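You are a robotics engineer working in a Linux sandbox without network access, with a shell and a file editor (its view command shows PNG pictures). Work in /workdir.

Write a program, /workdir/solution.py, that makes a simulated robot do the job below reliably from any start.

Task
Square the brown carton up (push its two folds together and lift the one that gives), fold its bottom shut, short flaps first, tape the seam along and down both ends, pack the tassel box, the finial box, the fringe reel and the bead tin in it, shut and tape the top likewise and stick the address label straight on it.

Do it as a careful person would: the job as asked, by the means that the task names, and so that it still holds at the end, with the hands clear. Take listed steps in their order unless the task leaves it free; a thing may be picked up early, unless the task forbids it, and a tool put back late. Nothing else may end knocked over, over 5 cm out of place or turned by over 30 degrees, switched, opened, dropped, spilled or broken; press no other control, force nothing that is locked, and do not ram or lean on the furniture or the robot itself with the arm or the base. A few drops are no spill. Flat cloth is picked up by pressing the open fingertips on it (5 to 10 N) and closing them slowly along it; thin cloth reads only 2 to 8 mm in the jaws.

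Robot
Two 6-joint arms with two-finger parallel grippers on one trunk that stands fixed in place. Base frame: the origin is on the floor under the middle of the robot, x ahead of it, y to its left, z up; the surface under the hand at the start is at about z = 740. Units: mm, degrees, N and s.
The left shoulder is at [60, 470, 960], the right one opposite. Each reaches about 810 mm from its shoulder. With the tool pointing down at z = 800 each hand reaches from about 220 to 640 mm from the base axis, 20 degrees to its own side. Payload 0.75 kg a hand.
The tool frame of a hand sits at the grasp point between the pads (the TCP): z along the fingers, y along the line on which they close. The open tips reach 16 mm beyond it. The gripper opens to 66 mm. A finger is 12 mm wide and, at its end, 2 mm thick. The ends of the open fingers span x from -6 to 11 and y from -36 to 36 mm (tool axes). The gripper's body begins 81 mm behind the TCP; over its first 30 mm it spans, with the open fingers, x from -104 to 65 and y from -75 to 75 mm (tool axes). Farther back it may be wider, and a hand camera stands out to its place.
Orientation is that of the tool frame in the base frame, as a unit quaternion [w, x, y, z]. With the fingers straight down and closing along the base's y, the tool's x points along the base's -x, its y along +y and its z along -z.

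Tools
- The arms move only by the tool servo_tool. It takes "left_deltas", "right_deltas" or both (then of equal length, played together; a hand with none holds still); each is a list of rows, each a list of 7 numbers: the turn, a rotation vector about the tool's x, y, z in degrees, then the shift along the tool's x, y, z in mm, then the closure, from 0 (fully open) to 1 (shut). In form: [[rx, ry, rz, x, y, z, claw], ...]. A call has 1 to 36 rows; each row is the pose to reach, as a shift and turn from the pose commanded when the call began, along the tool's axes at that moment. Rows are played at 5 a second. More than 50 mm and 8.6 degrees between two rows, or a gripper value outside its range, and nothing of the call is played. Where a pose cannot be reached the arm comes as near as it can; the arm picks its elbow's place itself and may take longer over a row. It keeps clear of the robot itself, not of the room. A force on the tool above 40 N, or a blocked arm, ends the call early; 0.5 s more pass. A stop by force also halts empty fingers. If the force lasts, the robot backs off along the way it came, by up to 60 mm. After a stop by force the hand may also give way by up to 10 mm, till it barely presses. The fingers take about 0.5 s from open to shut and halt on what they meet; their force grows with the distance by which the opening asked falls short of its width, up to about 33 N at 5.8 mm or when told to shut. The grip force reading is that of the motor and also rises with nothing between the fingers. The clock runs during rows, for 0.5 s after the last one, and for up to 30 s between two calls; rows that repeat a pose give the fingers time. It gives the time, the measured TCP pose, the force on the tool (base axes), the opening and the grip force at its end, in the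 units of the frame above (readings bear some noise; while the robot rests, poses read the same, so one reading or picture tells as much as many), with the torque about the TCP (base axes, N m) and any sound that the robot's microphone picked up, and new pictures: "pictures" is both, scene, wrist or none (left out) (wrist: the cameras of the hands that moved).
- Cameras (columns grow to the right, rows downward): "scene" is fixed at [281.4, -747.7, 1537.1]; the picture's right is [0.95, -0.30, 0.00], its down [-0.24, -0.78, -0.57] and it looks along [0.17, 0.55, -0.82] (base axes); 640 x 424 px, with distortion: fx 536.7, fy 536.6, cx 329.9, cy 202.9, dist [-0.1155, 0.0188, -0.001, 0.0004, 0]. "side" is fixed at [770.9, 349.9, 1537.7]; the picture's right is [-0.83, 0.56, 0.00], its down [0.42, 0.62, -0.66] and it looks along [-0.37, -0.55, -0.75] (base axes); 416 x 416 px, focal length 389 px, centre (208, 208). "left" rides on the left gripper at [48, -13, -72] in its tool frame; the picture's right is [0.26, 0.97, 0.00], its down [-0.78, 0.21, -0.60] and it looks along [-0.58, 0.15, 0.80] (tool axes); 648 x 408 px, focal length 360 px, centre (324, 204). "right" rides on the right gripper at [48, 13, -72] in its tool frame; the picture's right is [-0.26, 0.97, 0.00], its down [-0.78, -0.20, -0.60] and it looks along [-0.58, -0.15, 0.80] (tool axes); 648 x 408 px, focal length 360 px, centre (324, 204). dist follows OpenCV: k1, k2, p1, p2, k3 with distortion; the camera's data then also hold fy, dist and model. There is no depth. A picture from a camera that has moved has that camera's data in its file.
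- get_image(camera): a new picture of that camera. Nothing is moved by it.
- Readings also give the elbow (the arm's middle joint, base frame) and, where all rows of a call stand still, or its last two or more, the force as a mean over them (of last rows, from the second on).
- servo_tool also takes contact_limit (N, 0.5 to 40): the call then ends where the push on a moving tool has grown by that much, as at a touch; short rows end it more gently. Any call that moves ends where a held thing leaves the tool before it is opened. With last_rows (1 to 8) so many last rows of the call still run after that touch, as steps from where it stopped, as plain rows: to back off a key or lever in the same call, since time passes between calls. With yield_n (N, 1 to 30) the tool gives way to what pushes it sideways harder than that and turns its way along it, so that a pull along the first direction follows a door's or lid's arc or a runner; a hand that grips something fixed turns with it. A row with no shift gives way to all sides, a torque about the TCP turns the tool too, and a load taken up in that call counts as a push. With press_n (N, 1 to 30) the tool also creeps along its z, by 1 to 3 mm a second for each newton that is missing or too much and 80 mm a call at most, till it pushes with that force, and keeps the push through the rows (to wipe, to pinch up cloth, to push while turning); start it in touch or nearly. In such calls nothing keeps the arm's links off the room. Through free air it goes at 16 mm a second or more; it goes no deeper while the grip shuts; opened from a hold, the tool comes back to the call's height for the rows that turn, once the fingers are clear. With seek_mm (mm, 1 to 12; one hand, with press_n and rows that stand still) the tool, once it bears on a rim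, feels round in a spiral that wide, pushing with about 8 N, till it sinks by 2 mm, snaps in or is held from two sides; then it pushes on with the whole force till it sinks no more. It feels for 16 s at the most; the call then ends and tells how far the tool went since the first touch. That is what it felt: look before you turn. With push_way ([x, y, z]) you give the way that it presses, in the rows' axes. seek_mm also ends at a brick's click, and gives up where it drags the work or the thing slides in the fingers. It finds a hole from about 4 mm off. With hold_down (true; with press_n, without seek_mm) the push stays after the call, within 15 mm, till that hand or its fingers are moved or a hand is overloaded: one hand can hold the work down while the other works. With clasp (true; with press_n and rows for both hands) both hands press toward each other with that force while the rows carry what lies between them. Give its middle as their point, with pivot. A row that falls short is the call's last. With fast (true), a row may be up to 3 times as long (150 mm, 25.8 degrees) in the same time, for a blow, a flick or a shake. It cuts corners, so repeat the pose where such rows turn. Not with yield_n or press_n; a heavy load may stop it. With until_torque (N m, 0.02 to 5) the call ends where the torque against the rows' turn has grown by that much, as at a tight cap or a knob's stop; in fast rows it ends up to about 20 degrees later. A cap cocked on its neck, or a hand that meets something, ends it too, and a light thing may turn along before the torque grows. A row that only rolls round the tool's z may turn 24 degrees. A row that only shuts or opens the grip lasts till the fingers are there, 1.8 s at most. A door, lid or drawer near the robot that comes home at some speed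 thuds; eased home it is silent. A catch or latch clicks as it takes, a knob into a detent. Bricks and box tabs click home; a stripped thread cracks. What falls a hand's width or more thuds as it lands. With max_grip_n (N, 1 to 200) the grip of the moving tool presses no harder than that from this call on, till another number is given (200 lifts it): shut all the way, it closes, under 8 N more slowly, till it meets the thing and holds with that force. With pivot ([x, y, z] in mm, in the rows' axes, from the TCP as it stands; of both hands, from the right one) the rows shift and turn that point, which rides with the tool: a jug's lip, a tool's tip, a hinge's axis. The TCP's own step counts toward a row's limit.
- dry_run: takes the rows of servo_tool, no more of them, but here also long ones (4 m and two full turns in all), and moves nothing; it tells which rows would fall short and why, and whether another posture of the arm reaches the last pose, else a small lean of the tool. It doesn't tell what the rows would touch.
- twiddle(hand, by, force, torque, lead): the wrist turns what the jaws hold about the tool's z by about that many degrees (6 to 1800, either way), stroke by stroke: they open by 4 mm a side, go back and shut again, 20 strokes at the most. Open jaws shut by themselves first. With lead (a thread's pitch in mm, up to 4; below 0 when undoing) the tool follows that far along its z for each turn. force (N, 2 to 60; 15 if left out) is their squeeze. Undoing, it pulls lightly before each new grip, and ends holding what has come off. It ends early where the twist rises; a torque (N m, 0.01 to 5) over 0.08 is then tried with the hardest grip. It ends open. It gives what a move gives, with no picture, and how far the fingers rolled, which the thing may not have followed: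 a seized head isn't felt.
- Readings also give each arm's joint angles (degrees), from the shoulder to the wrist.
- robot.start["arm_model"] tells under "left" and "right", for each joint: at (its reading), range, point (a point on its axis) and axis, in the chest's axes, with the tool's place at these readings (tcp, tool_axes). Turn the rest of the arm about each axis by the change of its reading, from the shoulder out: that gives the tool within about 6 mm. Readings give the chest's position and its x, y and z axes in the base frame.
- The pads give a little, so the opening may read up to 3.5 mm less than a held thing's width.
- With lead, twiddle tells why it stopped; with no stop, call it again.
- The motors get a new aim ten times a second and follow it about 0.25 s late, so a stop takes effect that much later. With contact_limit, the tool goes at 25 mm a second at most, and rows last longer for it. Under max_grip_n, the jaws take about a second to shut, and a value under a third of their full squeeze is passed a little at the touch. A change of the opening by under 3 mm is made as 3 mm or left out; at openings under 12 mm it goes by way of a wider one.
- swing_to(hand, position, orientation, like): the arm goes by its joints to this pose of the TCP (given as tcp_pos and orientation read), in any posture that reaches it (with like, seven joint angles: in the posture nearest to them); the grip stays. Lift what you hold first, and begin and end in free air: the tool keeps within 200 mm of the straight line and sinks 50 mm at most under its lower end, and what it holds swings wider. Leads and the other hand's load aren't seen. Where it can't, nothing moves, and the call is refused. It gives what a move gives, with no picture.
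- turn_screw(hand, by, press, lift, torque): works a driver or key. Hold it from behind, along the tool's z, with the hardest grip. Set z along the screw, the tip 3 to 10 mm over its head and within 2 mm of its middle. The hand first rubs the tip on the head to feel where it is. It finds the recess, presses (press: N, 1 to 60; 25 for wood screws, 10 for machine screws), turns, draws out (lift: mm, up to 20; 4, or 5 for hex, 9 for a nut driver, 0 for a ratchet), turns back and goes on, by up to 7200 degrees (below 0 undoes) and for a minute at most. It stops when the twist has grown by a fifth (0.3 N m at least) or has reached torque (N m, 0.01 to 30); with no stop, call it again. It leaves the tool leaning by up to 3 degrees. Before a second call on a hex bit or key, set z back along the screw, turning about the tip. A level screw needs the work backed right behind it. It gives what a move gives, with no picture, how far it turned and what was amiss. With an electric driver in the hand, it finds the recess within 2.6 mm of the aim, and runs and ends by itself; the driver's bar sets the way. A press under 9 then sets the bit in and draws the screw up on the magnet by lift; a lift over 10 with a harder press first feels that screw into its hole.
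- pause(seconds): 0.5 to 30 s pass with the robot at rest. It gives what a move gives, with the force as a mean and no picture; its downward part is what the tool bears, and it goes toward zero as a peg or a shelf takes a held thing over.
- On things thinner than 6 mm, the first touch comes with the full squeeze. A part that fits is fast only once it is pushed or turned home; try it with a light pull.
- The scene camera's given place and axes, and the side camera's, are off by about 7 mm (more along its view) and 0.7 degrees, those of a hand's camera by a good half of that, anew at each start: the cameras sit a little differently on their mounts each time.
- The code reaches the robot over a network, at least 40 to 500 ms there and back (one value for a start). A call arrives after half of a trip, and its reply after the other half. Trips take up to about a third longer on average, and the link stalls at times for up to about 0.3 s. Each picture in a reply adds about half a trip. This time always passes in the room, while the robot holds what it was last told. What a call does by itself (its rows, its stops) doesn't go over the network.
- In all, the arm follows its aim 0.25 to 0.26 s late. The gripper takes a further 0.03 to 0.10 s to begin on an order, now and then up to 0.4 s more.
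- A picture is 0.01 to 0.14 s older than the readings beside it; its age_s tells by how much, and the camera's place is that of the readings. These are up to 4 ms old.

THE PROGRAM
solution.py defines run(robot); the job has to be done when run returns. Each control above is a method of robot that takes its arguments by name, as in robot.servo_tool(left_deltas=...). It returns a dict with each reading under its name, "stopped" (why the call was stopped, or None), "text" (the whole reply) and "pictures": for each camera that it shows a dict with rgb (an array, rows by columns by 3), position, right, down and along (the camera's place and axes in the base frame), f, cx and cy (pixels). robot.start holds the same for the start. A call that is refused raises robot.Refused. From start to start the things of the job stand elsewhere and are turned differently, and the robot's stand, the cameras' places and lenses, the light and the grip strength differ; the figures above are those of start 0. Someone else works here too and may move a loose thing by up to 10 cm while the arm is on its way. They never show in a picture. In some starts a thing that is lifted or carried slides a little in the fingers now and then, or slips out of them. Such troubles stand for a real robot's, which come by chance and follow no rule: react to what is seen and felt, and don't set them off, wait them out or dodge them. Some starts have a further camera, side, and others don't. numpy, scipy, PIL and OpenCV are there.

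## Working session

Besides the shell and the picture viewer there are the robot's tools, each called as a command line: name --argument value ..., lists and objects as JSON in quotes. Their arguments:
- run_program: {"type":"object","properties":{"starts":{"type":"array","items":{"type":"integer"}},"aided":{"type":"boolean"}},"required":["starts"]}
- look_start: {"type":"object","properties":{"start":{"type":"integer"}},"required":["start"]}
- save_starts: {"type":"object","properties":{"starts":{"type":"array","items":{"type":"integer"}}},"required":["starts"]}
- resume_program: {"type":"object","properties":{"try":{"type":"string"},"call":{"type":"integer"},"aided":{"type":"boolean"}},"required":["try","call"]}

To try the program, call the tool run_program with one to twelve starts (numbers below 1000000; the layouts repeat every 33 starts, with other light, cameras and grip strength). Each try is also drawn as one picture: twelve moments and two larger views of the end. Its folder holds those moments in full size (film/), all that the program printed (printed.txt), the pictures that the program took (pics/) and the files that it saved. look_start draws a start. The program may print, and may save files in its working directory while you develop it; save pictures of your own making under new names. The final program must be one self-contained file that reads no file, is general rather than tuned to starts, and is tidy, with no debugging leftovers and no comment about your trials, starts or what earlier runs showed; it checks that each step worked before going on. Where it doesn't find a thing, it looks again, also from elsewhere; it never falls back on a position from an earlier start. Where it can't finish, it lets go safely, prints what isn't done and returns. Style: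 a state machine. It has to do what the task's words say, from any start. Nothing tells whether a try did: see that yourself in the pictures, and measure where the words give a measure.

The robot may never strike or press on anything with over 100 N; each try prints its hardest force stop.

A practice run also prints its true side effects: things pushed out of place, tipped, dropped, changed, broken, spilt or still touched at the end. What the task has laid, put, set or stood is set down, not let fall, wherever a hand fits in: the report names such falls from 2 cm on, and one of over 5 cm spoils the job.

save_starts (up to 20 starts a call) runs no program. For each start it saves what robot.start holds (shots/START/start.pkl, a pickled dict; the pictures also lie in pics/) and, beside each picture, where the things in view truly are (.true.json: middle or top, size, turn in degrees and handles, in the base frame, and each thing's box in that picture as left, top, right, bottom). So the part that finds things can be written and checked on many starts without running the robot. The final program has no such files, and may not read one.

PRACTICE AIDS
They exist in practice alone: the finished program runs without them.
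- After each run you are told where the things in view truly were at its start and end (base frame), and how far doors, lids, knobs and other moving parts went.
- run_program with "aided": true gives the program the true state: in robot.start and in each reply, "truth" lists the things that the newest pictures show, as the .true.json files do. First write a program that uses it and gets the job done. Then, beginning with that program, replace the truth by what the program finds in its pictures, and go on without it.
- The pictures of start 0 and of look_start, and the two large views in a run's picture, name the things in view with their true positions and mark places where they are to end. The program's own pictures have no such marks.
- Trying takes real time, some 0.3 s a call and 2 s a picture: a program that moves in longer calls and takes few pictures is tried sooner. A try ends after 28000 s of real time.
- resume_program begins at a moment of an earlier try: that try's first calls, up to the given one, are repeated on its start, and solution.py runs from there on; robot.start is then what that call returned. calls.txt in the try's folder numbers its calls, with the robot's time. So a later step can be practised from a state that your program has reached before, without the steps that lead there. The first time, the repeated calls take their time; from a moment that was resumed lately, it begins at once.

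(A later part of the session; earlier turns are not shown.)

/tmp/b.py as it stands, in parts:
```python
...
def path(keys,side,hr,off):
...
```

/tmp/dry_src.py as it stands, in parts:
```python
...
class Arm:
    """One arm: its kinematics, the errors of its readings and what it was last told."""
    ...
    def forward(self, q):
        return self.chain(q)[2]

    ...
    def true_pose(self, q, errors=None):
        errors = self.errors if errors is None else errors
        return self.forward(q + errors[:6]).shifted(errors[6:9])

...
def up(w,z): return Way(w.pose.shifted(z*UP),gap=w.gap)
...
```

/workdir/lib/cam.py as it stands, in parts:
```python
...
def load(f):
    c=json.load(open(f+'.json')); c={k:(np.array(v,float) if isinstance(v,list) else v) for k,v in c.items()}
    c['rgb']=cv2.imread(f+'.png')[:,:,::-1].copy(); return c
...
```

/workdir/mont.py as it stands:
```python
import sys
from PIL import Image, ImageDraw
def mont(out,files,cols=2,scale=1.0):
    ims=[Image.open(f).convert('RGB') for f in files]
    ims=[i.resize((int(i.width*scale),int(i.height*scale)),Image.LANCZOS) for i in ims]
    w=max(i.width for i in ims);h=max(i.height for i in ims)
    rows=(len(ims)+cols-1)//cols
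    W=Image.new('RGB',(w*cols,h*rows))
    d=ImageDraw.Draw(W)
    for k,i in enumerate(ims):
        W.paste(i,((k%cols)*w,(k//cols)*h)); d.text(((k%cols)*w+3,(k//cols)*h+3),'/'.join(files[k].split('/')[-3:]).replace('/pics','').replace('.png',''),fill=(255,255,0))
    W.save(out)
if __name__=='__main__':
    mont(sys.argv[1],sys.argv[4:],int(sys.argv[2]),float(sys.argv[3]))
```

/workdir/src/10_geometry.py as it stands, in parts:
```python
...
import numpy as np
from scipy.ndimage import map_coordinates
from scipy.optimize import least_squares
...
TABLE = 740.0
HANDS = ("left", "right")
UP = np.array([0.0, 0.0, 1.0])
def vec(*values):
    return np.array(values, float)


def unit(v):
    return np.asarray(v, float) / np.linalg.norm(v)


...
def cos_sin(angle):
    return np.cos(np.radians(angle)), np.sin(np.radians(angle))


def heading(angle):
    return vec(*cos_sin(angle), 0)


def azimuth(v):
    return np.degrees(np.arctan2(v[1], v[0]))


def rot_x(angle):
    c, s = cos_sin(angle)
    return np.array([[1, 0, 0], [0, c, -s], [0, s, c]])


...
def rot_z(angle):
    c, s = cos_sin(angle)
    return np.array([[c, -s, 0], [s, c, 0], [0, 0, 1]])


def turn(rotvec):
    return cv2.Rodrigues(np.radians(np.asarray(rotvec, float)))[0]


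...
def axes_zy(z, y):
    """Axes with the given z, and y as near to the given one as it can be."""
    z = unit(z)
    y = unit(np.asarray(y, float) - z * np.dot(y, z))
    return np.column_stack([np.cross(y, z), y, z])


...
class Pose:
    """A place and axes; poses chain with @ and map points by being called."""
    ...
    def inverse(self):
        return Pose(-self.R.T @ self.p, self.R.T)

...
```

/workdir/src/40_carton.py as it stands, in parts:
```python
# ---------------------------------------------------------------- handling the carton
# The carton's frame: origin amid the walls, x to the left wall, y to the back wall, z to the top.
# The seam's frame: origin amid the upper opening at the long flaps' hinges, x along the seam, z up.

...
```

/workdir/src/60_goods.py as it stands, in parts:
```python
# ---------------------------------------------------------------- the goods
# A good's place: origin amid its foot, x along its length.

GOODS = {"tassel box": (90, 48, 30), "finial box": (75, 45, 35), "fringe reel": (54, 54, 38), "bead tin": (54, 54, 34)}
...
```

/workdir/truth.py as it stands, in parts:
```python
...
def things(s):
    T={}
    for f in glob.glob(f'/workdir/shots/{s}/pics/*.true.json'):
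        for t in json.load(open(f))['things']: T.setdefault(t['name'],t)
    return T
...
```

```bash
cd /workdir; cat truth.py; python3 - <<'E'
import pickle,json,numpy as np,glob
for s in range(23):
    st=pickle.load(open(f'shots/{s}/start.pkl','rb')); p=st['pictures']
    T={}
    for f in glob.glob(f'shots/{s}/pics/*.true.json'):
        for t in json.load(open(f))['things']: T[t['name']]=t
    c=T.get('brown carton',{})
    print(s,np.round(st['left_tcp_pos']),np.round(st['right_tcp_pos']),st['chest position'],{(round(p[c]['f']),p[c]['cx'],p[c]['rgb'].shape[:2],str(p[c].get('dist'))) for c in('left','right')},c.get('centre'),c.get('yaw'),T.get('brown carton left wall',{}).get('now'))
print(st.keys()); print(p['left'].keys())
E
tail -16 runs/014*/solution.py; python3 mont.py v/a.png 6 0.5 $(for s in 0 1 2 3 4 5 6 7 8 9 10 11 12 13 14 15 16 17 18 19 20 21 22; do echo shots/$s/pics/000_left.png; done)
```

```text
import json,glob,pickle,sys
def things(s):
    T={}
    for f in glob.glob(f'/workdir/shots/{s}/pics/*.true.json'):
        for t in json.load(open(f))['things']: T.setdefault(t['name'],t)
    return T
if __name__=='__main__':
    for s in range(33):
        T=things(s)
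        if not T: continue
        st=pickle.load(open(f'shots/{s}/start.pkl','rb'))
        print(s,list(st['pictures']),st['chest position'],st['chest axes'][0],st['left_tcp_pos'],st['right_tcp_pos'])
        for n,t in T.items():
            if 'flap' in n or 'wall' in n: continue
            print('   ',n,t.get('centre',t.get('top')),t.get('size'),t.get('yaw'),t.get('tilt'),t.get('foot_top_z'),t.get('handles',''))
0 [350.  41. 976.] [ 350. -228. 1044.] [0.0, 0.0, 960.0] {(360, 324.0, (408, 648), 'None')} [435.0, -215.0, 742.0] -90.0 2.0
1 [ 314.  163. 1071.] [ 322. -145. 1010.] [-0.2, -0.3, 959.9] {(360, 324.0, (408, 648), 'None')} [485.0, -115.0, 742.0] -90.0 2.0
2 [341.  92. 987.] [ 313. -163. 1073.] [-0.2, 0.1, 960.0] {(360, 324.0, (408, 648), 'None')} None None 2.0
3 [ 283.   60. 1051.] [ 337. -248. 1026.] [0.0, 0.0, 960.2] {(360, 324.0, (408, 648), 'None')} [386.0, -198.0, 742.0] -74.0 2.0
4 [ 283.   59. 1073.] [ 409. -303.  992.] [0.1, -0.1, 960.0] {(360, 324.0, (408, 648), 'None')} [484.0, -269.0, 742.0] -79.0 2.0
5 [ 326.  137. 1037.] [ 365. -202. 1031.] [0.0, 0.2, 960.0] {(360, 324.0, (408, 648), 'None')} [485.0, -165.0, 742.0] -90.0 2.0
6 [ 270.  104. 1066.] [ 361. -210. 1034.] [0.1, -0.0, 960.0] {(360, 324.0, (408, 648), 'None')} [409.0, -126.0, 742.0] -73.0 2.0
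7 [ 269.  108. 1074.] [ 366. -201.  984.] [0.1, 0.1, 960.0] {(360, 324.0, (408, 648), 'None')} [461.0, -154.0, 742.0] -98.0 2.0
8 [338. 103. 993.] [ 264. -121. 1074.] [-0.1, -0.1, 960.0] {(360, 324.0, (408, 648), 'None')} None None 2.0
9 [ 343.   82. 1040.] [ 384. -322. 1044.] [0.0, 0.1, 960.0] {(360, 324.0, (408, 648), 'None')} [554.0, -282.0, 742.0] -81.0 2.0
10 [ 346.   74. 1018.] [ 378. -267. 1052.] [-0.0, 0.1, 960.1] {(360, 324.0, (408, 648), 'None')} [485.0, -165.0, 742.0] -90.0 2.0
11 [ 351.   32. 1008.] [ 405. -337. 1022.] [0.0, 0.2, 959.9] {(360, 324.0, (408, 648), 'None')} [362.0, -247.0, 742.0] -94.0 2.0
12 [ 283.   59. 1058.] [ 396. -321.  998.] [0.0, -0.1, 959.9] {(360, 324.0, (408, 648), 'None')} [435.0, -215.0, 742.0] -90.0 2.0
13 [ 333.  121. 1044.] [ 367. -200. 1038.] [-0.0, 0.0, 960.0] {(360, 324.0, (408, 648), 'None')} [443.0, -169.0, 742.0] -89.0 2.0
14 [ 288.   14. 1055.] [ 418. -296.  974.] [-0.1, 0.1, 960.1] {(360, 324.0, (408, 648), 'None')} [402.0, -228.0, 742.0] -81.0 2.0
15 [337. 104. 978.] [ 338. -246. 1070.] [0.3, -0.0, 960.0] {(360, 324.0, (408, 648), 'None')} None None 2.0
16 [349.  50. 978.] [ 391. -281. 1001.] [-0.1, -0.0, 959.9] {(360, 324.0, (408, 648), 'None')} [361.0, -197.0, 742.0] -76.0 2.0
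17 [ 375.  184. 1011.] [ 372. -188. 1015.] [-0.2, -0.1, 960.0] {(360, 324.0, (408, 648), 'None')} [425.0, -108.0, 742.0] -88.0 2.0
18 [ 364.  208. 1046.] [ 389. -148.  972.] [0.3, -0.0, 960.0] {(360, 324.0, (408, 648), 'None')} [435.0, -115.0, 742.0] -90.0 2.0
19 [ 329.  128. 1018.] [ 313. -167. 1080.] [0.2, -0.1, 960.0] {(360, 324.0, (408, 648), 'None')} [414.0, -144.0, 742.0] -70.0 2.0
20 [326. 137. 998.] [ 335. -110.  974.] [-0.0, 0.0, 960.0] {(360, 324.0, (408, 648), 'None')} [394.0, -109.0, 742.0] -94.0 2.0
21 [ 358.  215. 1009.] [ 336. -104.  992.] [-0.1, -0.1, 960.0] {(360, 324.0, (408, 648), 'None')} [438.0, -93.0, 742.0] -85.0 2.0
22 [ 341.   90. 1018.] [ 399. -227.  980.] [0.0, 0.1, 960.1] {(360, 324.0, (408, 648), 'None')} [488.0, -203.0, 742.0] -90.0 2.0
dict_keys(['stopped', 'text', 'time', 'left_tcp_pos', 'left_orientation', 'left_ft_force', 'left_moment', 'left_finger_gap', 'left_grip_force', 'left_joint angles', 'left_elbow', 'right_tcp_pos', 'right_orientation', 'right_ft_force', 'right_moment', 'right_finger_gap', 'right_grip_force', 'right_joint angles', 'right_elbow', 'chest position', 'chest axes', 'pictures', 'arm_model'])
dict_keys(['position', 'right', 'down', 'along', 'f', 'cx', 'cy', 'age_s', 'rgb'])
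        return tip_at(low+RR[:,1]*30*np.sign(RR[2,1]),RR)
    r.go(R,at(2,-15,60),at(2,-15,5),at(2,8,5),speed=60); d.show(); d.save()
    def arc(th0,th1,**k):
        r.go(R,*[at(t,**k) for t in np.linspace(th0,th1,5)[1:]]); d.show(); d.pic('side',tag=str(th1)); d.save()
    arc(2,15,k=10,z=5)
    arc(15,40,k=10,z=3)
    if d.T['brown carton left wall']['now']<10: return
    arc(40,70,k=10);arc(70,92,k=12,z=-4)
    r.go(R,Way(at(92,8,-10,10),push=(0,0,-10))); d.show(); d.pic('side','scene',tag='press')
    r.go(L,L.aimed.shifted(vec(-30,60,20)),L.aimed.shifted(vec(-80,200,160))); d.pic('side',tag='leftoff'); d.save()
    for t0,t1 in((92,120),(120,145),(145,165)):
        r.go(R,*[Way(at(t,8,3,3),push=(0,0,-10)) for t in np.linspace(t0,t1,5)[1:]]); d.show(['right']); d.pic('side',tag=str(t1)); d.save()
    r.go(R,*[Way(at(t,8,6,3)) for t in np.linspace(165,100,8)[1:]]); d.pic('side',tag='100')
    r.go(R,R.aimed.shifted(vec(0,-40,50)),speed=75); d.pic('side',tag='off'); d.save()
```

View /workdir/v/a.png

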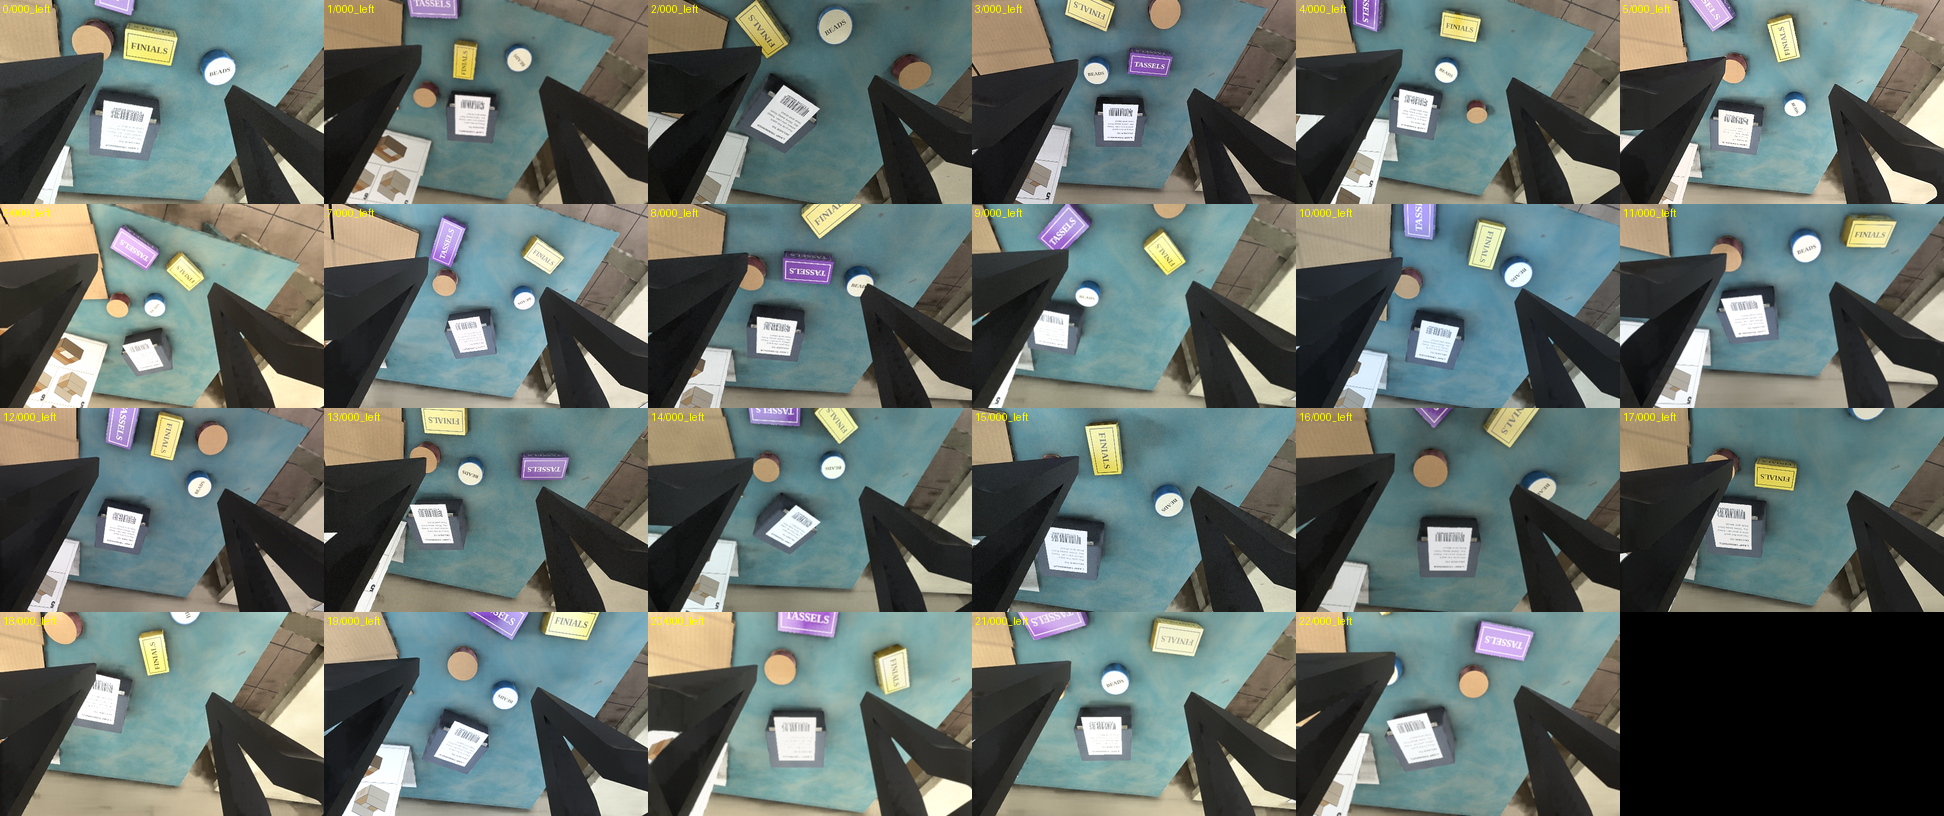

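```bash
cd /workdir; python3 - <<'E'
import cv2,numpy as np
out=[]
for c in('left','right'):
    A=np.array([cv2.imread(f'shots/{s}/pics/000_{c}.png') for s in range(23)]).astype(int)
    m=((A.max(3)-A.min(3)<14)&(A.max(3)<110)).mean(0)
    im=cv2.cvtColor((np.sqrt(m)*255).astype(np.uint8),cv2.COLOR_GRAY2BGR)
    if c=='right': im=im[:,::-1].copy()
    for x in range(0,648,50): cv2.line(im,(x,0),(x,408),(0,120,0)); cv2.putText(im,str(x),(x,10),0,.35,(0,255,255))
    for y in range(0,408,50): cv2.line(im,(0,y),(648,y),(0,120,0)); cv2.putText(im,str(y),(0,y),0,.35,(0,255,255))
    out.append(im)
cv2.imwrite('v/a.png',np.hstack(out))
E
tail -24 runs/014*/solution.py | head -10
```

```text
def frame(d):
    i=d.T['brown carton inside']; C=Pose(vec(*i['top'])*vec(1,1,0),rot_z(i['yaw']+90)); return Pose(C((45,0,0)),C.R)
def run(robot):
    d=Dev(robot,state=(13,83)); r=d.r; L,R=r.left,r.right
    C=frame(d); A=C.yaw
    def at(t,k=8,z=0,lean=25):
        RR=aim(90+A,lean,90); low=C((0,-120-170*np.cos(np.radians(t))+k,738+170*np.sin(np.radians(t))+z))
        return tip_at(low+RR[:,1]*30*np.sign(RR[2,1]),RR)
    r.go(R,at(2,-15,60),at(2,-15,5),at(2,8,5),speed=60); d.show(); d.save()
```

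View /workdir/v/a.png

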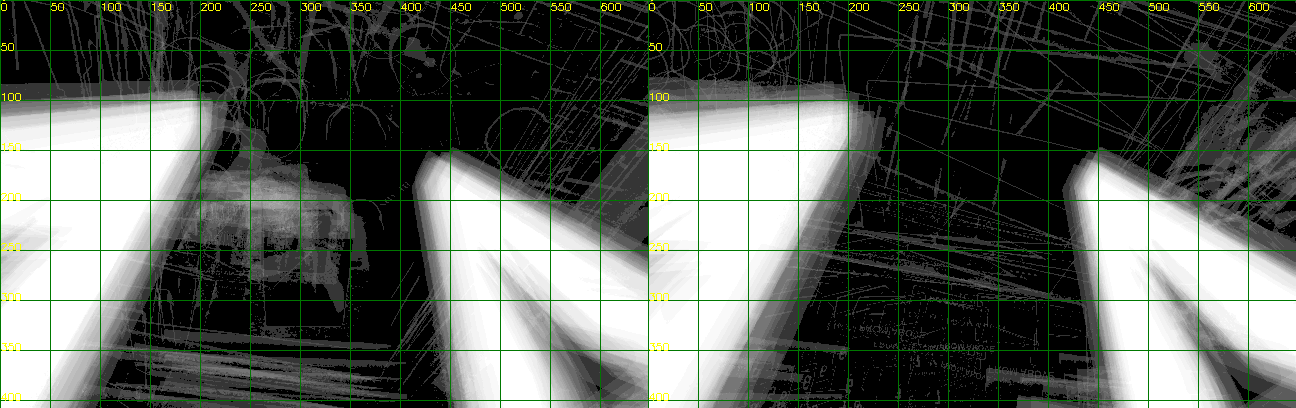

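```bash
cd /workdir; python3 - <<'E'
import cv2,numpy as np,json
import colorsys
# colour statistics: HSV of pixels in the truth boxes
pts={}
for s in range(23):
  for c in('left','right'):
    im=cv2.imread(f'shots/{s}/pics/000_{c}.png'); hsv=cv2.cvtColor(cv2.GaussianBlur(im,(0,0),.8).astype(np.float32)/255,cv2.COLOR_BGR2HSV)
    pts.setdefault('all',[]).append(hsv[::3,::3].reshape(-1,3))
    for t in json.load(open(f'shots/{s}/pics/000_{c}.true.json'))['things']:
        if 'box' in t and t['name'] in('tassel box','finial box','fringe reel','bead tin','address label','brown carton back wall','red tape gun'):
            x0,y0,x1,y1=t['box']; pts.setdefault(t['name'],[]).append(hsv[max(y0,0):y1,max(x0,0):x1].reshape(-1,3))
out=[]
for n,P in pts.items():
    P=np.vstack(P); P=P[P[:,2]>.2]; H=np.histogram2d(P[:,1],P[:,0],(100,180),((0,1),(0,360)))[0]; H=np.log1p(H)/np.log1p(H.max())
    im=cv2.applyColorMap(cv2.resize((H[::-1]*255).astype(np.uint8),(720,250),interpolation=cv2.INTER_NEAREST),cv2.COLORMAP_INFERNO)
    for h in range(0,360,30): cv2.putText(im,str(h),(2*h,248),0,.35,(255,255,255)); cv2.line(im,(2*h,0),(2*h,6),(255,255,255))
    for q in(.2,.4,.6,.8): cv2.putText(im,str(q),(690,int(250*(1-q))),0,.35,(255,255,255))
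    cv2.putText(im,n,(200,14),0,.5,(0,255,0)); out.append(im)
cv2.imwrite('v/a.png',np.vstack([np.hstack(out[i:i+2]) for i in range(0,8,2)]))
E
```

```text
(no output)
```

View /workdir/v/a.png

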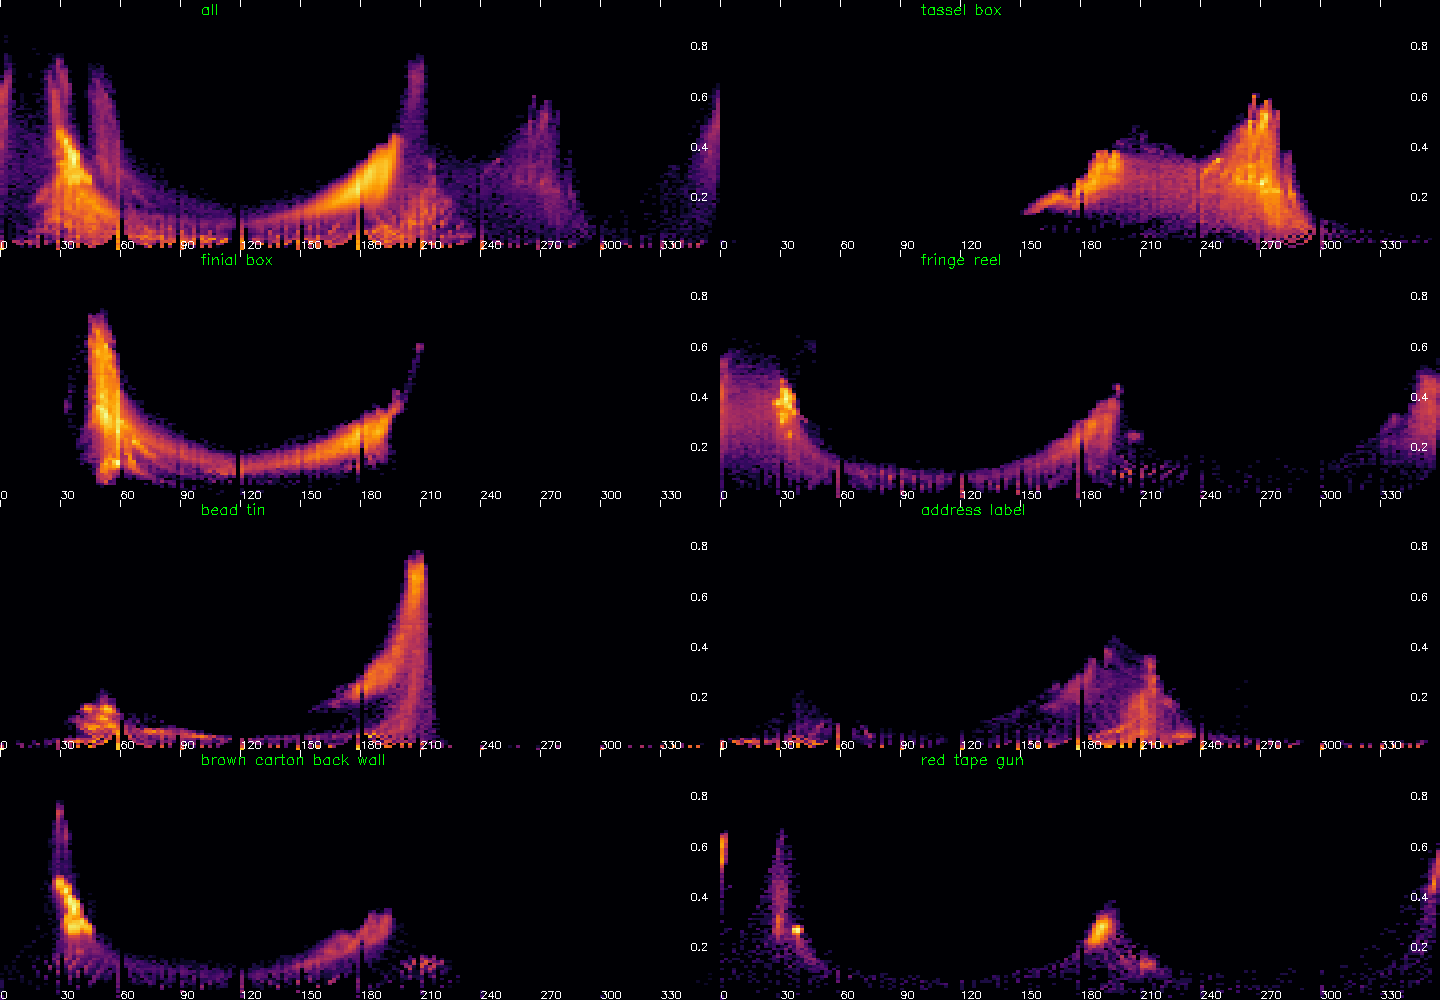

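```bash
cd /workdir; cat > src/30_seeing.py <<'E'
# ---------------------------------------------------------------- seeing
# A thing is a set of convex parts. It is first spotted by its colour; then its outline is fitted to the pictures.

FINGERS_IN_VIEW = (((0, 78), (212, 78), (240, 115), (232, 155), (105, 408), (0, 408)),
                   ((408, 185), (425, 146), (458, 143), (648, 232), (648, 408), (428, 408)))  # open; left camera
TINTS = {"table": ((110, 205), (0.06, 0.52), (0.08, 1)), "tan": ((17, 47), (0.2, 0.6), (0.25, 1)),
         "purple": ((235, 305), (0.14, 1), (0.12, 1)), "yellow": ((45, 75), (0.24, 1), (0.2, 1)),
         "red": ((335, 14), (0.25, 1), (0.2, 1)), "white": ((0, 360), (0, 0.2), (0.6, 1))}  # hue, saturation, value
ERROR_SPREAD = vec(1.5, 0.6, 0.6, 3, 1.2, 1.5, 5, 5, 3, 3, 3, 3, 0.3, 0.3, 0.3)
CELL = 2.5  # of the map of the table
MAP_X, MAP_Y = np.arange(130, 830, CELL), np.arange(-880, 520, CELL)
CORNERS = np.array(list(product((-1.0, 1.0), repeat=3)))


def block(middle, size):
    return vec(*middle) + CORNERS * vec(*size) / 2


def drum(middle, size):
    return vec(*middle) + np.array([(*cos_sin(a), z) for a in range(0, 360, 15) for z in (-1, 1)]) * vec(*size) / 2


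def covered(size, parts, margin=0):
    """The mask that convex sets of pixels cover."""
    mask = np.zeros(size, np.uint8)
    for pixels in parts:
        cv2.fillConvexPoly(mask, cv2.convexHull(np.round(np.clip(pixels, -9e3, 9e3) * 8).astype(np.int32)), 1, shift=3)
    return cv2.dilate(mask, np.ones((2 * margin + 1,) * 2, np.uint8)) > 0


def sample(image, pixels, order=0, outside=0):
    return map_coordinates(image, [pixels[..., 1], pixels[..., 0]], order=order, cval=outside)


class Shot:
    """A picture of a hand's camera."""

    def __init__(self, arm, picture, other_balls):
        self.arm, self.joints = arm, arm.read
        axes = np.column_stack([picture[name] for name in ("right", "down", "along")])
        self.mount = arm.forward(arm.read).inverse() @ Pose(picture["position"], axes)
        self.focal, self.centre = picture["f"], vec(picture["cx"], picture["cy"]) - 0.5
        self.rgb = cv2.GaussianBlur(np.float32(picture["rgb"]) / 255, (0, 0), 0.7)
        self.hsv = cv2.cvtColor(self.rgb, cv2.COLOR_RGB2HSV)
        self.size = self.rgb.shape[:2]
        fingers = covered(self.size, [vec(*corners) for corners in FINGERS_IN_VIEW])[:, ::-arm.side]
        self.free = ~fingers & ~self.cover([block(middle, [1.8 * radius] * 3) for middle, radius in zip(*other_balls)], 6)

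    def camera(self):
        errors = self.arm.errors
        return self.arm.true_pose(self.joints) @ Pose(self.mount.p + errors[9:12], turn(errors[12:]) @ self.mount.R)

    def depth(self, points):
        return self.camera().inverse()(points)[..., 2]

    def project(self, points, camera=None):
        local = (camera or self.camera()).inverse()(points)
        return self.focal * local[..., :2] / np.maximum(local[..., 2:], 20) + self.centre

    def cover(self, parts, margin=0):
        camera = self.camera()
        ahead = [part for part in parts if camera.inverse()(part)[:, 2].max() > 30]
        return covered(self.size, [self.project(part, camera) for part in ahead], margin)

    def tinted(self, tint):
        (low, high), *others = TINTS[tint]
        hue, *rest = np.moveaxis(self.hsv, 2, 0)
        mask = (hue >= low) & (hue <= high) if low < high else (hue >= low) | (hue <= high)
        for channel, (least, most) in zip(rest, others):
            mask &= (channel >= least) & (channel <= most + 1e-3)
        return mask


class Thing:
    """Convex parts that follow from a few values: x, y, yaw and maybe more, each known to within its spread.

    It stands out against the table, unless it has a tint of its own to go by. Its last `loose` parts are not fitted.
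    """

    def __init__(self, shape, values, spread=(100, 100, 30), tint=None, loose=0):
        self.shape, self.tint, self.loose = shape, tint, loose
        self.values, self.guess, self.spread = vec(*values), vec(*values), vec(*spread)

    def parts(self):
        return self.shape(*self.values)

    @property
    def place(self):
        return Pose((*self.values[:2], TABLE), rot_z(self.values[2]))


def rigid(parts):
    """The shape of a thing whose parts are given round the middle of its foot."""
    return lambda x, y, yaw: [Pose((x, y, TABLE), rot_z(yaw))(part) for part in parts]


def spot(shots, marks, tint, yaws):
    """Where marks of a tint, on a ground of another, fit the pictures best: the score up to 1, and x, y, yaw."""
    height = TABLE + np.mean([mark[:, 2].max() for mark in marks])
    grid = np.stack([*np.meshgrid(MAP_X, MAP_Y), np.full((len(MAP_Y), len(MAP_X)), height)], -1)
    votes, counts = np.zeros((2, *grid.shape[:2]), np.float32)
    for shot in shots:
        pixels = shot.project(grid)
        seen = sample(shot.free, pixels) & (shot.depth(grid) > 30)
        votes += seen * (2.0 * sample(shot.tinted(tint), pixels) - 1)
        counts += seen
    votes /= np.maximum(counts, 1)
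    half = int(max(np.linalg.norm(mark[:, :2], axis=1).max() for mark in marks) / CELL) + 7
    found = []
    for yaw in yaws:
        outline = [(mark @ rot_z(yaw).T)[:, :2] / CELL + half for mark in marks]
        inside, wider = (covered((2 * half + 1,) * 2, outline, margin) for margin in (0, 5))
        ring = wider & ~inside
        scores = cv2.filter2D(votes, -1, (inside / inside.sum() - ring / ring.sum()) / 2, borderType=cv2.BORDER_CONSTANT)
        _, score, _, (column, row) = cv2.minMaxLoc(scores)
        found.append((score, (MAP_X[column], MAP_Y[row], yaw)))
    return max(found)


class Sighting:
    """Where a picture shows the outline of a thing, sought within a reach in pixels of where it should be."""

    def __init__(self, shot, thing, reach, others=()):
        self.shot, self.thing = shot, thing
        parts = thing.parts()
        corners = np.vstack(parts)
        pixels, depths = shot.project(corners), shot.depth(corners)
        ends, shares, first = [np.zeros((0, 2), int)], [np.zeros(0)], 0
        for part in parts[:len(parts) - thing.loose]:
            hull = first + cv2.convexHull(np.float32(pixels[first:first + len(part)]), returnPoints=False).ravel()
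            first += len(part)
            for a, b in zip(hull, np.roll(hull, -1)):
                length = np.linalg.norm(pixels[b] - pixels[a])
                if min(depths[[a, b]]) > 50 and length > 3:
                    count = max(int(length / 8), 1)
                    ends.append(np.tile((a, b), (count, 1)))
                    shares.append((np.arange(count) + 0.5) / count)
        self.ends, self.shares = np.vstack(ends), np.concatenate(shares)
        along = pixels[self.ends[:, 1]] - pixels[self.ends[:, 0]]
        self.normals = along[:, ::-1] * (1, -1) / np.linalg.norm(along, axis=1, keepdims=True)
        self.found = shot.project(self.points(corners))
        free = shot.free & ~shot.cover([part for other in others for part in other.parts()], 3)
        own = shot.cover(parts)
        self.keep(np.all([sample(free & ~own, self.found + step * self.normals) for step in (2.5, 5)], axis=0))
        self.sought = len(self.found)
        self.search(reach, free)

    def keep(self, which):
        self.ends, self.shares, self.normals, self.found = (
            field[which] for field in (self.ends, self.shares, self.normals, self.found))

    def search(self, reach, free):
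        """Moves each point to the nearest step from the thing to its ground, and there to the colour between them."""
        shot, tint = self.shot, self.thing.tint
        ground = ~shot.tinted(tint) if tint else shot.tinted("table")
        steps = np.arange(-reach - 3, reach + 4)
        lines = self.found[:, None] + (steps[:, None] + 0.5) * self.normals[:, None]
        outside, inside = (sliding_window_view(sample(mask & free, lines), 7, axis=1) for mask in (ground, ~ground))
        edges = inside[..., :3].all(2) & outside[..., 3:].all(2)
        nearest = np.argmin(np.abs(steps[3:-3]) + 1e3 * ~edges, axis=1)
        self.found = self.found + steps[3:-3][nearest, None] * self.normals
        self.keep(edges.any(1))
        fine = np.arange(-3, 3.1, 0.5)
        for _ in range(2):
            lines = self.found[:, None] + fine[:, None] * self.normals[:, None]
            colours = np.stack([sample(shot.rgb[..., channel], lines, 1) for channel in range(3)], -1)
            step = colours[:, 0] - colours[:, -1]
            share = ((colours - colours[:, -1:]) * step[:, None]).sum(2) / ((step ** 2).sum(1, keepdims=True) + 1e-6)
            self.found = self.found + (np.clip(share, 0, 1).sum(1, keepdims=True) - len(fine) / 2) / 2 * self.normals

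    def points(self, corners):
        shares = self.shares[:, None]
        return (1 - shares) * corners[self.ends[:, 0]] + shares * corners[self.ends[:, 1]]

    def misses(self, camera=None, corners=None):
        """By how many pixels the thing's outline lies outside what the picture shows."""
        points = self.points(np.vstack(self.thing.parts()) if corners is None else corners)
        return ((self.shot.project(points, camera) - self.found) * self.normals).sum(1)


def nudged(values, compute):
    """What is computed with each of the values made a hundredth greater in turn."""
    results = []
    for i in range(len(values)):
        values[i] += 0.01
        results.append(compute())
        values[i] -= 0.01
    return results


def adjust(sightings, scale, arms=()):
    """Moves the things, and the errors of these arms, till the outlines fit; misses beyond the scale count little."""
    sightings = [sighting for sighting in sightings if len(sighting.found)]
    unknowns = {arm: (arm.errors, np.zeros(len(ERROR_SPREAD)), ERROR_SPREAD) for arm in arms}
    unknowns.update({s.thing: (s.thing.values, s.thing.guess, s.thing.spread) for s in sightings})
    if not sightings:
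        return
    bounds = np.cumsum([0, *(len(values) for values, _, _ in unknowns.values())])
    columns = {owner: np.arange(low, high) for owner, low, high in zip(unknowns, bounds, bounds[1:])}
    for _ in range(3):
        values, guess, spread = (np.concatenate(field) for field in zip(*unknowns.values()))
        matrix, slope = np.diag(spread ** -2.0), (values - guess) / spread ** 2
        shapes = {thing: [np.vstack(parts) for parts in (thing.parts(), *nudged(thing.values, thing.parts))]
                  for thing in {s.thing for s in sightings}}
        cameras = {shot: [shot.camera(), *(nudged(shot.arm.errors, shot.camera) if shot.arm in arms else ())]
                   for shot in {s.shot for s in sightings}}
        for s in sightings:
            (camera, *other_cameras), (corners, *other_corners) = cameras[s.shot], shapes[s.thing]
            misses = s.misses(camera, corners)
            changes = 100 * (np.array([*(s.misses(camera, other) for other in other_corners),
                                       *(s.misses(other, corners) for other in other_cameras)]) - misses)
            which = np.r_[columns[s.thing], columns.get(s.shot.arm, np.zeros(0, int))]
            weighted = changes / (1 + (misses / scale) ** 2) / max(scale, 1.5) ** 2
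            matrix[np.ix_(which, which)] += weighted @ changes.T
            slope[which] += weighted @ misses
        step = np.linalg.solve(matrix, slope)
        for owner, (values, _, _) in unknowns.items():
            values -= step[columns[owner]]
    return matrix, columns


def fit(shots, things, reaches=(24, 12, 6, 4), arms=(), others=()):
    """Fits things to pictures, coarse to fine; gives the last sightings."""
    for reach in reaches:
        sightings = [Sighting(shot, thing, reach, [other for other in (*things, *others) if other is not thing])
                     for shot in shots for thing in things]
        adjust(sightings, reach / 4, arms)
    return sightings


def agreement(sightings):
    """The number of outline points that lie where the pictures show an edge, and their share."""
    near = sum(int((np.abs(sighting.misses()) < 2).sum()) for sighting in sightings)
    return near, near / max(sum(sighting.sought for sighting in sightings), 1)


def view(arm, eye, target, roll=0.0):
    """The hand's pose that has its camera at the eye, with the target between and above the fingertips."""
    along, right = unit((-0.58, -0.15 * arm.side, 0.8)), unit((-0.26 * arm.side, 0.97, 0))
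    mount = Pose((48, 13 * arm.side, -72), axes_zy(along, np.cross(along, right)))
    sight = vec(*target) - vec(*eye)
    outward = heading(azimuth(vec(*target) - arm.shoulder) + roll)
    return Pose(eye, axes_zy(sight, outward + UP)) @ Pose((0, 0, 0), rot_x(-10)) @ mount.inverse()
E
sed -i 's/^from scipy.ndimage import map_coordinates/from numpy.lib.stride_tricks import sliding_window_view\nfrom scipy.ndimage import map_coordinates/' src/10_geometry.py
cat > src/35_things.py <<'E'
# ---------------------------------------------------------------- the things of the job
# The carton's frame: origin amid the walls, x to the left wall, y to the back wall, z to the top.
# Any other thing's frame: origin amid its foot, x along its length, z up.

LENGTH, WIDTH, CARD, FLAP, SLOT = 240.0, 170.0, 3.5, 85.0, 3.0  # inside measures; the card's thickness
LONG_HINGE, SHORT_HINGE = 51.0, 47.0  # from the walls' middle
FLAT = 2.0  # degrees between the walls of the flat carton
GOODS = {"tassel box": (90, 48, 30), "finial box": (75, 45, 35), "fringe reel": (54, 54, 38), "bead tin": (54, 54, 34)}
LABEL = (114.0, 76.0, 75.3)  # the third is its height on the feeder; its x runs from the free end onto the feeder


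def carton_parts(carton, wall=90.0, top=(0, 0, 0, 0), bottom=(0, 0, 0, 0)):
    """Walls and flaps, going round from the front over the left; a flap's angle is 0 in line with its wall."""
    parts = []
    for i, way in enumerate((0, 180 - wall, 180, -wall)):
        length, depth, hinge = (WIDTH, LENGTH, SHORT_HINGE) if i % 2 else (LENGTH, WIDTH, LONG_HINGE)
        inward = heading((180 - wall, 180, -wall, 0)[i])
        side = carton @ Pose(-depth / 2 * inward, rot_z(way)) @ Pose((0, -CARD / 2, 0))
        parts.append(side(block((0, 0, 0), (length, CARD, 2 * hinge))))
        for sign, angle in ((1, top[i]), (-1, bottom[i])):
            flap = side @ Pose((0, 0, sign * hinge), rot_x(-sign * angle))
            parts.append(flap(block((0, 0, sign * FLAP / 2), (length - 2 * SLOT, CARD, FLAP))))
    return parts


def lying_pose(x, y, yaw, wall):
    """The carton's pose when its front wall lies on the table, with its middle at x, y."""
    c, s = cos_sin(wall)
    return Pose((x, y, TABLE), rot_z(yaw)) @ Pose((-c * WIDTH / 2, 0, CARD + s * WIDTH / 2), rot_x(90))


def lying_shape(x, y, yaw, wall=FLAT):
    return carton_parts(lying_pose(x, y, yaw, wall), wall)


def good_parts(name):
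    size = GOODS[name]
    return [(block if size[0] > size[1] else drum)((0, 0, size[2] / 2), size)]


GUN_PARTS = [drum((32, 7.5, 29), (110, 110, 48)), block((-91.5, -17, 29), (123, 26, 30)),
             block((-20, -20, 24), (44, 50, 48)), block((90, -30, 27), (130, 76, 54))]
LABEL_PARTS = [block((0, 0, LABEL[2]), (*LABEL[:2], 0.1)), block((26, 0, 37.5), (118, 120, 75))]
# name: its shape, the marks and their tint by which it is spotted, the yaws that it may have
LOOKS = {
    "carton": (lying_shape, [block((-WIDTH / 2, 0, 5), (LENGTH + WIDTH, 268, 10))], "tan", range(45, 136, 3)),
    "tape gun": (rigid(GUN_PARTS), [drum((32, 7.5, 29), (72, 72, 50)), GUN_PARTS[1]], "red", range(-180, 180, 5)),
    "label": (rigid(LABEL_PARTS[:1]), LABEL_PARTS[:1], "white", range(-85, 91, 5)),
    "tassel box": (rigid(good_parts("tassel box")), good_parts("tassel box"), "purple", range(0, 180, 10)),
    "finial box": (rigid(good_parts("finial box")), good_parts("finial box"), "yellow", range(0, 180, 10)),
    "fringe reel": (rigid(good_parts("fringe reel")), good_parts("fringe reel"), "tan", (0,)),
    "bead tin": (rigid(good_parts("bead tin")), [drum((0, 0, 17), (48, 48, 34))], "white", (0,)),
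}


def find(shots, name):
    """A rough guess of a thing that the pictures show, and how well it shows."""
    shape, marks, tint, yaws = LOOKS[name]
    score, values = spot(shots, marks, tint, yaws)
    spread = (100, 100, 30 if len(yaws) > 1 else 0.01)
    return score, Thing(shape, values, spread, tint if name == "label" else None, 2 if name == "tape gun" else 0)
E
python3 - <<'E'
import re
p='/workdir/src/40_carton.py'; s=open(p).read()
s=s.replace("# The carton's frame: origin amid the walls, x to the left wall, y to the back wall, z to the top.\n","")
s=re.sub(r"LENGTH, WIDTH, CARD, FLAP = .*\nLONG_HINGE.*\n","",s); open(p,'w').write(s)
p='/workdir/src/60_goods.py'; s=open(p).read(); s=re.sub(r"GOODS = .*\n","",s); s=s.replace("# A good's place: origin amid its foot, x along its length.\n",""); open(p,'w').write(s)
p='/workdir/src/70_label.py'; s=open(p).read(); s=re.sub(r"LABEL = .*\n","",s); open(p,'w').write(s)
E
cat > dev/off.py <<'E'
# offline: loads the sources
import glob,pickle,json,sys,time
_src=''.join(open(f).read()+'\n' for f in sorted(glob.glob('/workdir/src/[1-8]*.py')))
open('/tmp/off_src.py','w').write(_src); exec(compile(_src,'/tmp/off_src.py','exec'))
np.set_printoptions(precision=1,suppress=True,linewidth=220)
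def overlay(shot,sightings,scale=1):
    im=np.ascontiguousarray((shot.rgb[:,:,::-1]*255).astype(np.uint8)); im[~shot.free]//=2
    im=cv2.resize(im,None,fx=scale,fy=scale,interpolation=cv2.INTER_CUBIC)
    for s in sightings:
        if s.shot is not shot or not len(s.found): continue
        P=shot.project(s.points(np.vstack(s.thing.parts())))
        for p,q,m in zip(P,s.found,s.misses()):
            a,b=[tuple(np.round(((x+.5)*scale-.5)*4).astype(int).tolist()) for x in(p,q)]
            cv2.line(im,a,b,(0,0,255),1,shift=2); cv2.circle(im,a,4,(0,255,0) if abs(m)<2 else (0,0,255),-1,shift=2)
    return im
def sheet(ims,cols,out='/workdir/v/a.png',scale=1):
    ims=[cv2.resize(i,None,fx=scale,fy=scale,interpolation=cv2.INTER_AREA) for i in ims]
    while len(ims)%cols: ims.append(ims[0]*0)
    cv2.imwrite(out,np.vstack([np.hstack(ims[i:i+cols]) for i in range(0,len(ims),cols)]))
NOBALLS=(np.zeros((0,3)),np.zeros(0))
E
cat > /tmp/v1.py <<'E'
exec(open('/workdir/dev/off.py').read())
sys.path.insert(0,'/workdir'); from truth import things
for s in range(23):
    st=pickle.load(open(f'/workdir/shots/{s}/start.pkl','rb')); T=things(s); out=[]
    for h in HANDS:
        a=Arm(h); a.read=np.delete(vec(*st[h+'_joint angles']),2); sh=Shot(a,st['pictures'][h],NOBALLS)
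        for n,tn in ([('label','address label')]+[(g,g) for g in GOODS] if h=='left' else [('carton','brown carton'),('tape gun','red tape gun')]):
            sc,t=find([sh],n); e=np.linalg.norm(t.values[:2]-T[tn]['centre'][:2]) if tn in T else -1
            out.append(f'{n[:4]} {sc:.2f} {e:4.0f}')
    print(s,' | '.join(out))
E
time python3 /tmp/v1.py
```

```text
0 labe 0.82    6 | tass 0.26  241 | fini 0.83   10 | frin 0.48  364 | bead 0.63  380 | cart 0.50   23 | tape 0.22   -1
1 labe 0.85   19 | tass 0.47   15 | fini 0.83   14 | frin 0.37  178 | bead 0.93   20 | cart 0.56   25 | tape 0.26   -1
2 labe 0.90    7 | tass 0.26  289 | fini 0.76   20 | frin 0.76   21 | bead 0.89   17 | cart 0.67   -1 | tape 0.29   -1
3 labe 0.92    5 | tass 0.82   17 | fini 0.62   13 | frin 0.72   17 | bead 0.69   10 | cart 0.47   19 | tape 0.21   -1
4 labe 0.80   12 | tass 0.47   32 | fini 0.91   22 | frin 0.93   22 | bead 0.97   21 | cart 0.50   22 | tape 0.21   -1
5 labe 0.83   22 | tass 0.35   18 | fini 0.53    7 | frin 0.38  121 | bead 0.90   16 | cart 0.52   16 | tape 0.26   -1
6 labe 0.84   16 | tass 0.67    9 | fini 0.69   13 | frin 0.82    6 | bead 0.70   11 | cart 0.40   33 | tape 0.22   -1
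7 labe 0.87   17 | tass 0.67   14 | fini 0.26   93 | frin 0.64   12 | bead 0.67   17 | cart 0.46    4 | tape 0.26   94
8 labe 0.78   30 | tass 0.83   25 | fini 0.53   20 | frin 0.43  107 | bead 0.47  211 | cart 0.63   -1 | tape 0.22   -1
9 labe 0.57  392 | tass 0.55   18 | fini 0.88   16 | frin 0.44  229 | bead 0.70   21 | cart 0.52   17 | tape 0.32   -1
10 labe 0.89   20 | tass 0.46   17 | fini 0.26  132 | frin 0.52  104 | bead 0.62   21 | cart 0.45   33 | tape 0.31   -1
11 labe 0.70   34 | tass 0.26  217 | fini 0.86   39 | frin 0.55  339 | bead 0.88   31 | cart 0.32   10 | tape 0.32   -1
12 labe 0.89    8 | tass 0.52   11 | fini 0.85   11 | frin 0.94   11 | bead 0.84    8 | cart 0.41    9 | tape 0.24   -1
13 labe 0.64   20 | tass 0.72   22 | fini 0.65   31 | frin 0.39   67 | bead 0.95   22 | cart 0.47   39 | tape 0.22   -1
14 labe 0.90   21 | tass 0.46   18 | fini 0.63   29 | frin 0.47   14 | bead 0.92   26 | cart 0.38    6 | tape 0.21   -1
15 labe 0.63   14 | tass 0.26  288 | fini 0.74   12 | frin 0.48   83 | bead 0.70   16 | cart 0.53   -1 | tape 0.31   -1
16 labe 0.89    8 | tass 0.26  236 | fini 0.52   13 | frin 0.83    9 | bead 0.47  185 | cart 0.38   12 | tape 0.29   -1
17 labe 0.69   13 | tass 0.26  325 | fini 0.81   18 | frin 0.40   77 | bead 0.45  368 | cart 0.44   21 | tape 0.28   -1
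18 labe 0.58  256 | tass 0.26  332 | fini 0.78   17 | frin 0.59   14 | bead 0.64  321 | cart 0.42   18 | tape 0.21   -1
19 labe 0.92    5 | tass 0.40    8 | fini 0.26  146 | frin 0.86    3 | bead 0.94    2 | cart 0.47   65 | tape 0.21   -1
20 labe 0.86    6 | tass 0.49    8 | fini 0.29   56 | frin 0.79    6 | bead 0.69  205 | cart 0.40   25 | tape 0.21   -1
21 labe 0.80   37 | tass 0.44   21 | fini 0.26  102 | frin 0.47  138 | bead 0.85   24 | cart 0.52   16 | tape 0.23   -1
22 labe 0.70   28 | tass 0.74   11 | fini 0.26  306 | frin 0.93   11 | bead 0.66  389 | cart 0.47   14 | tape 0.28   -1
real	0m35.569s
user	0m31.919s
sys	0m1.846s
```

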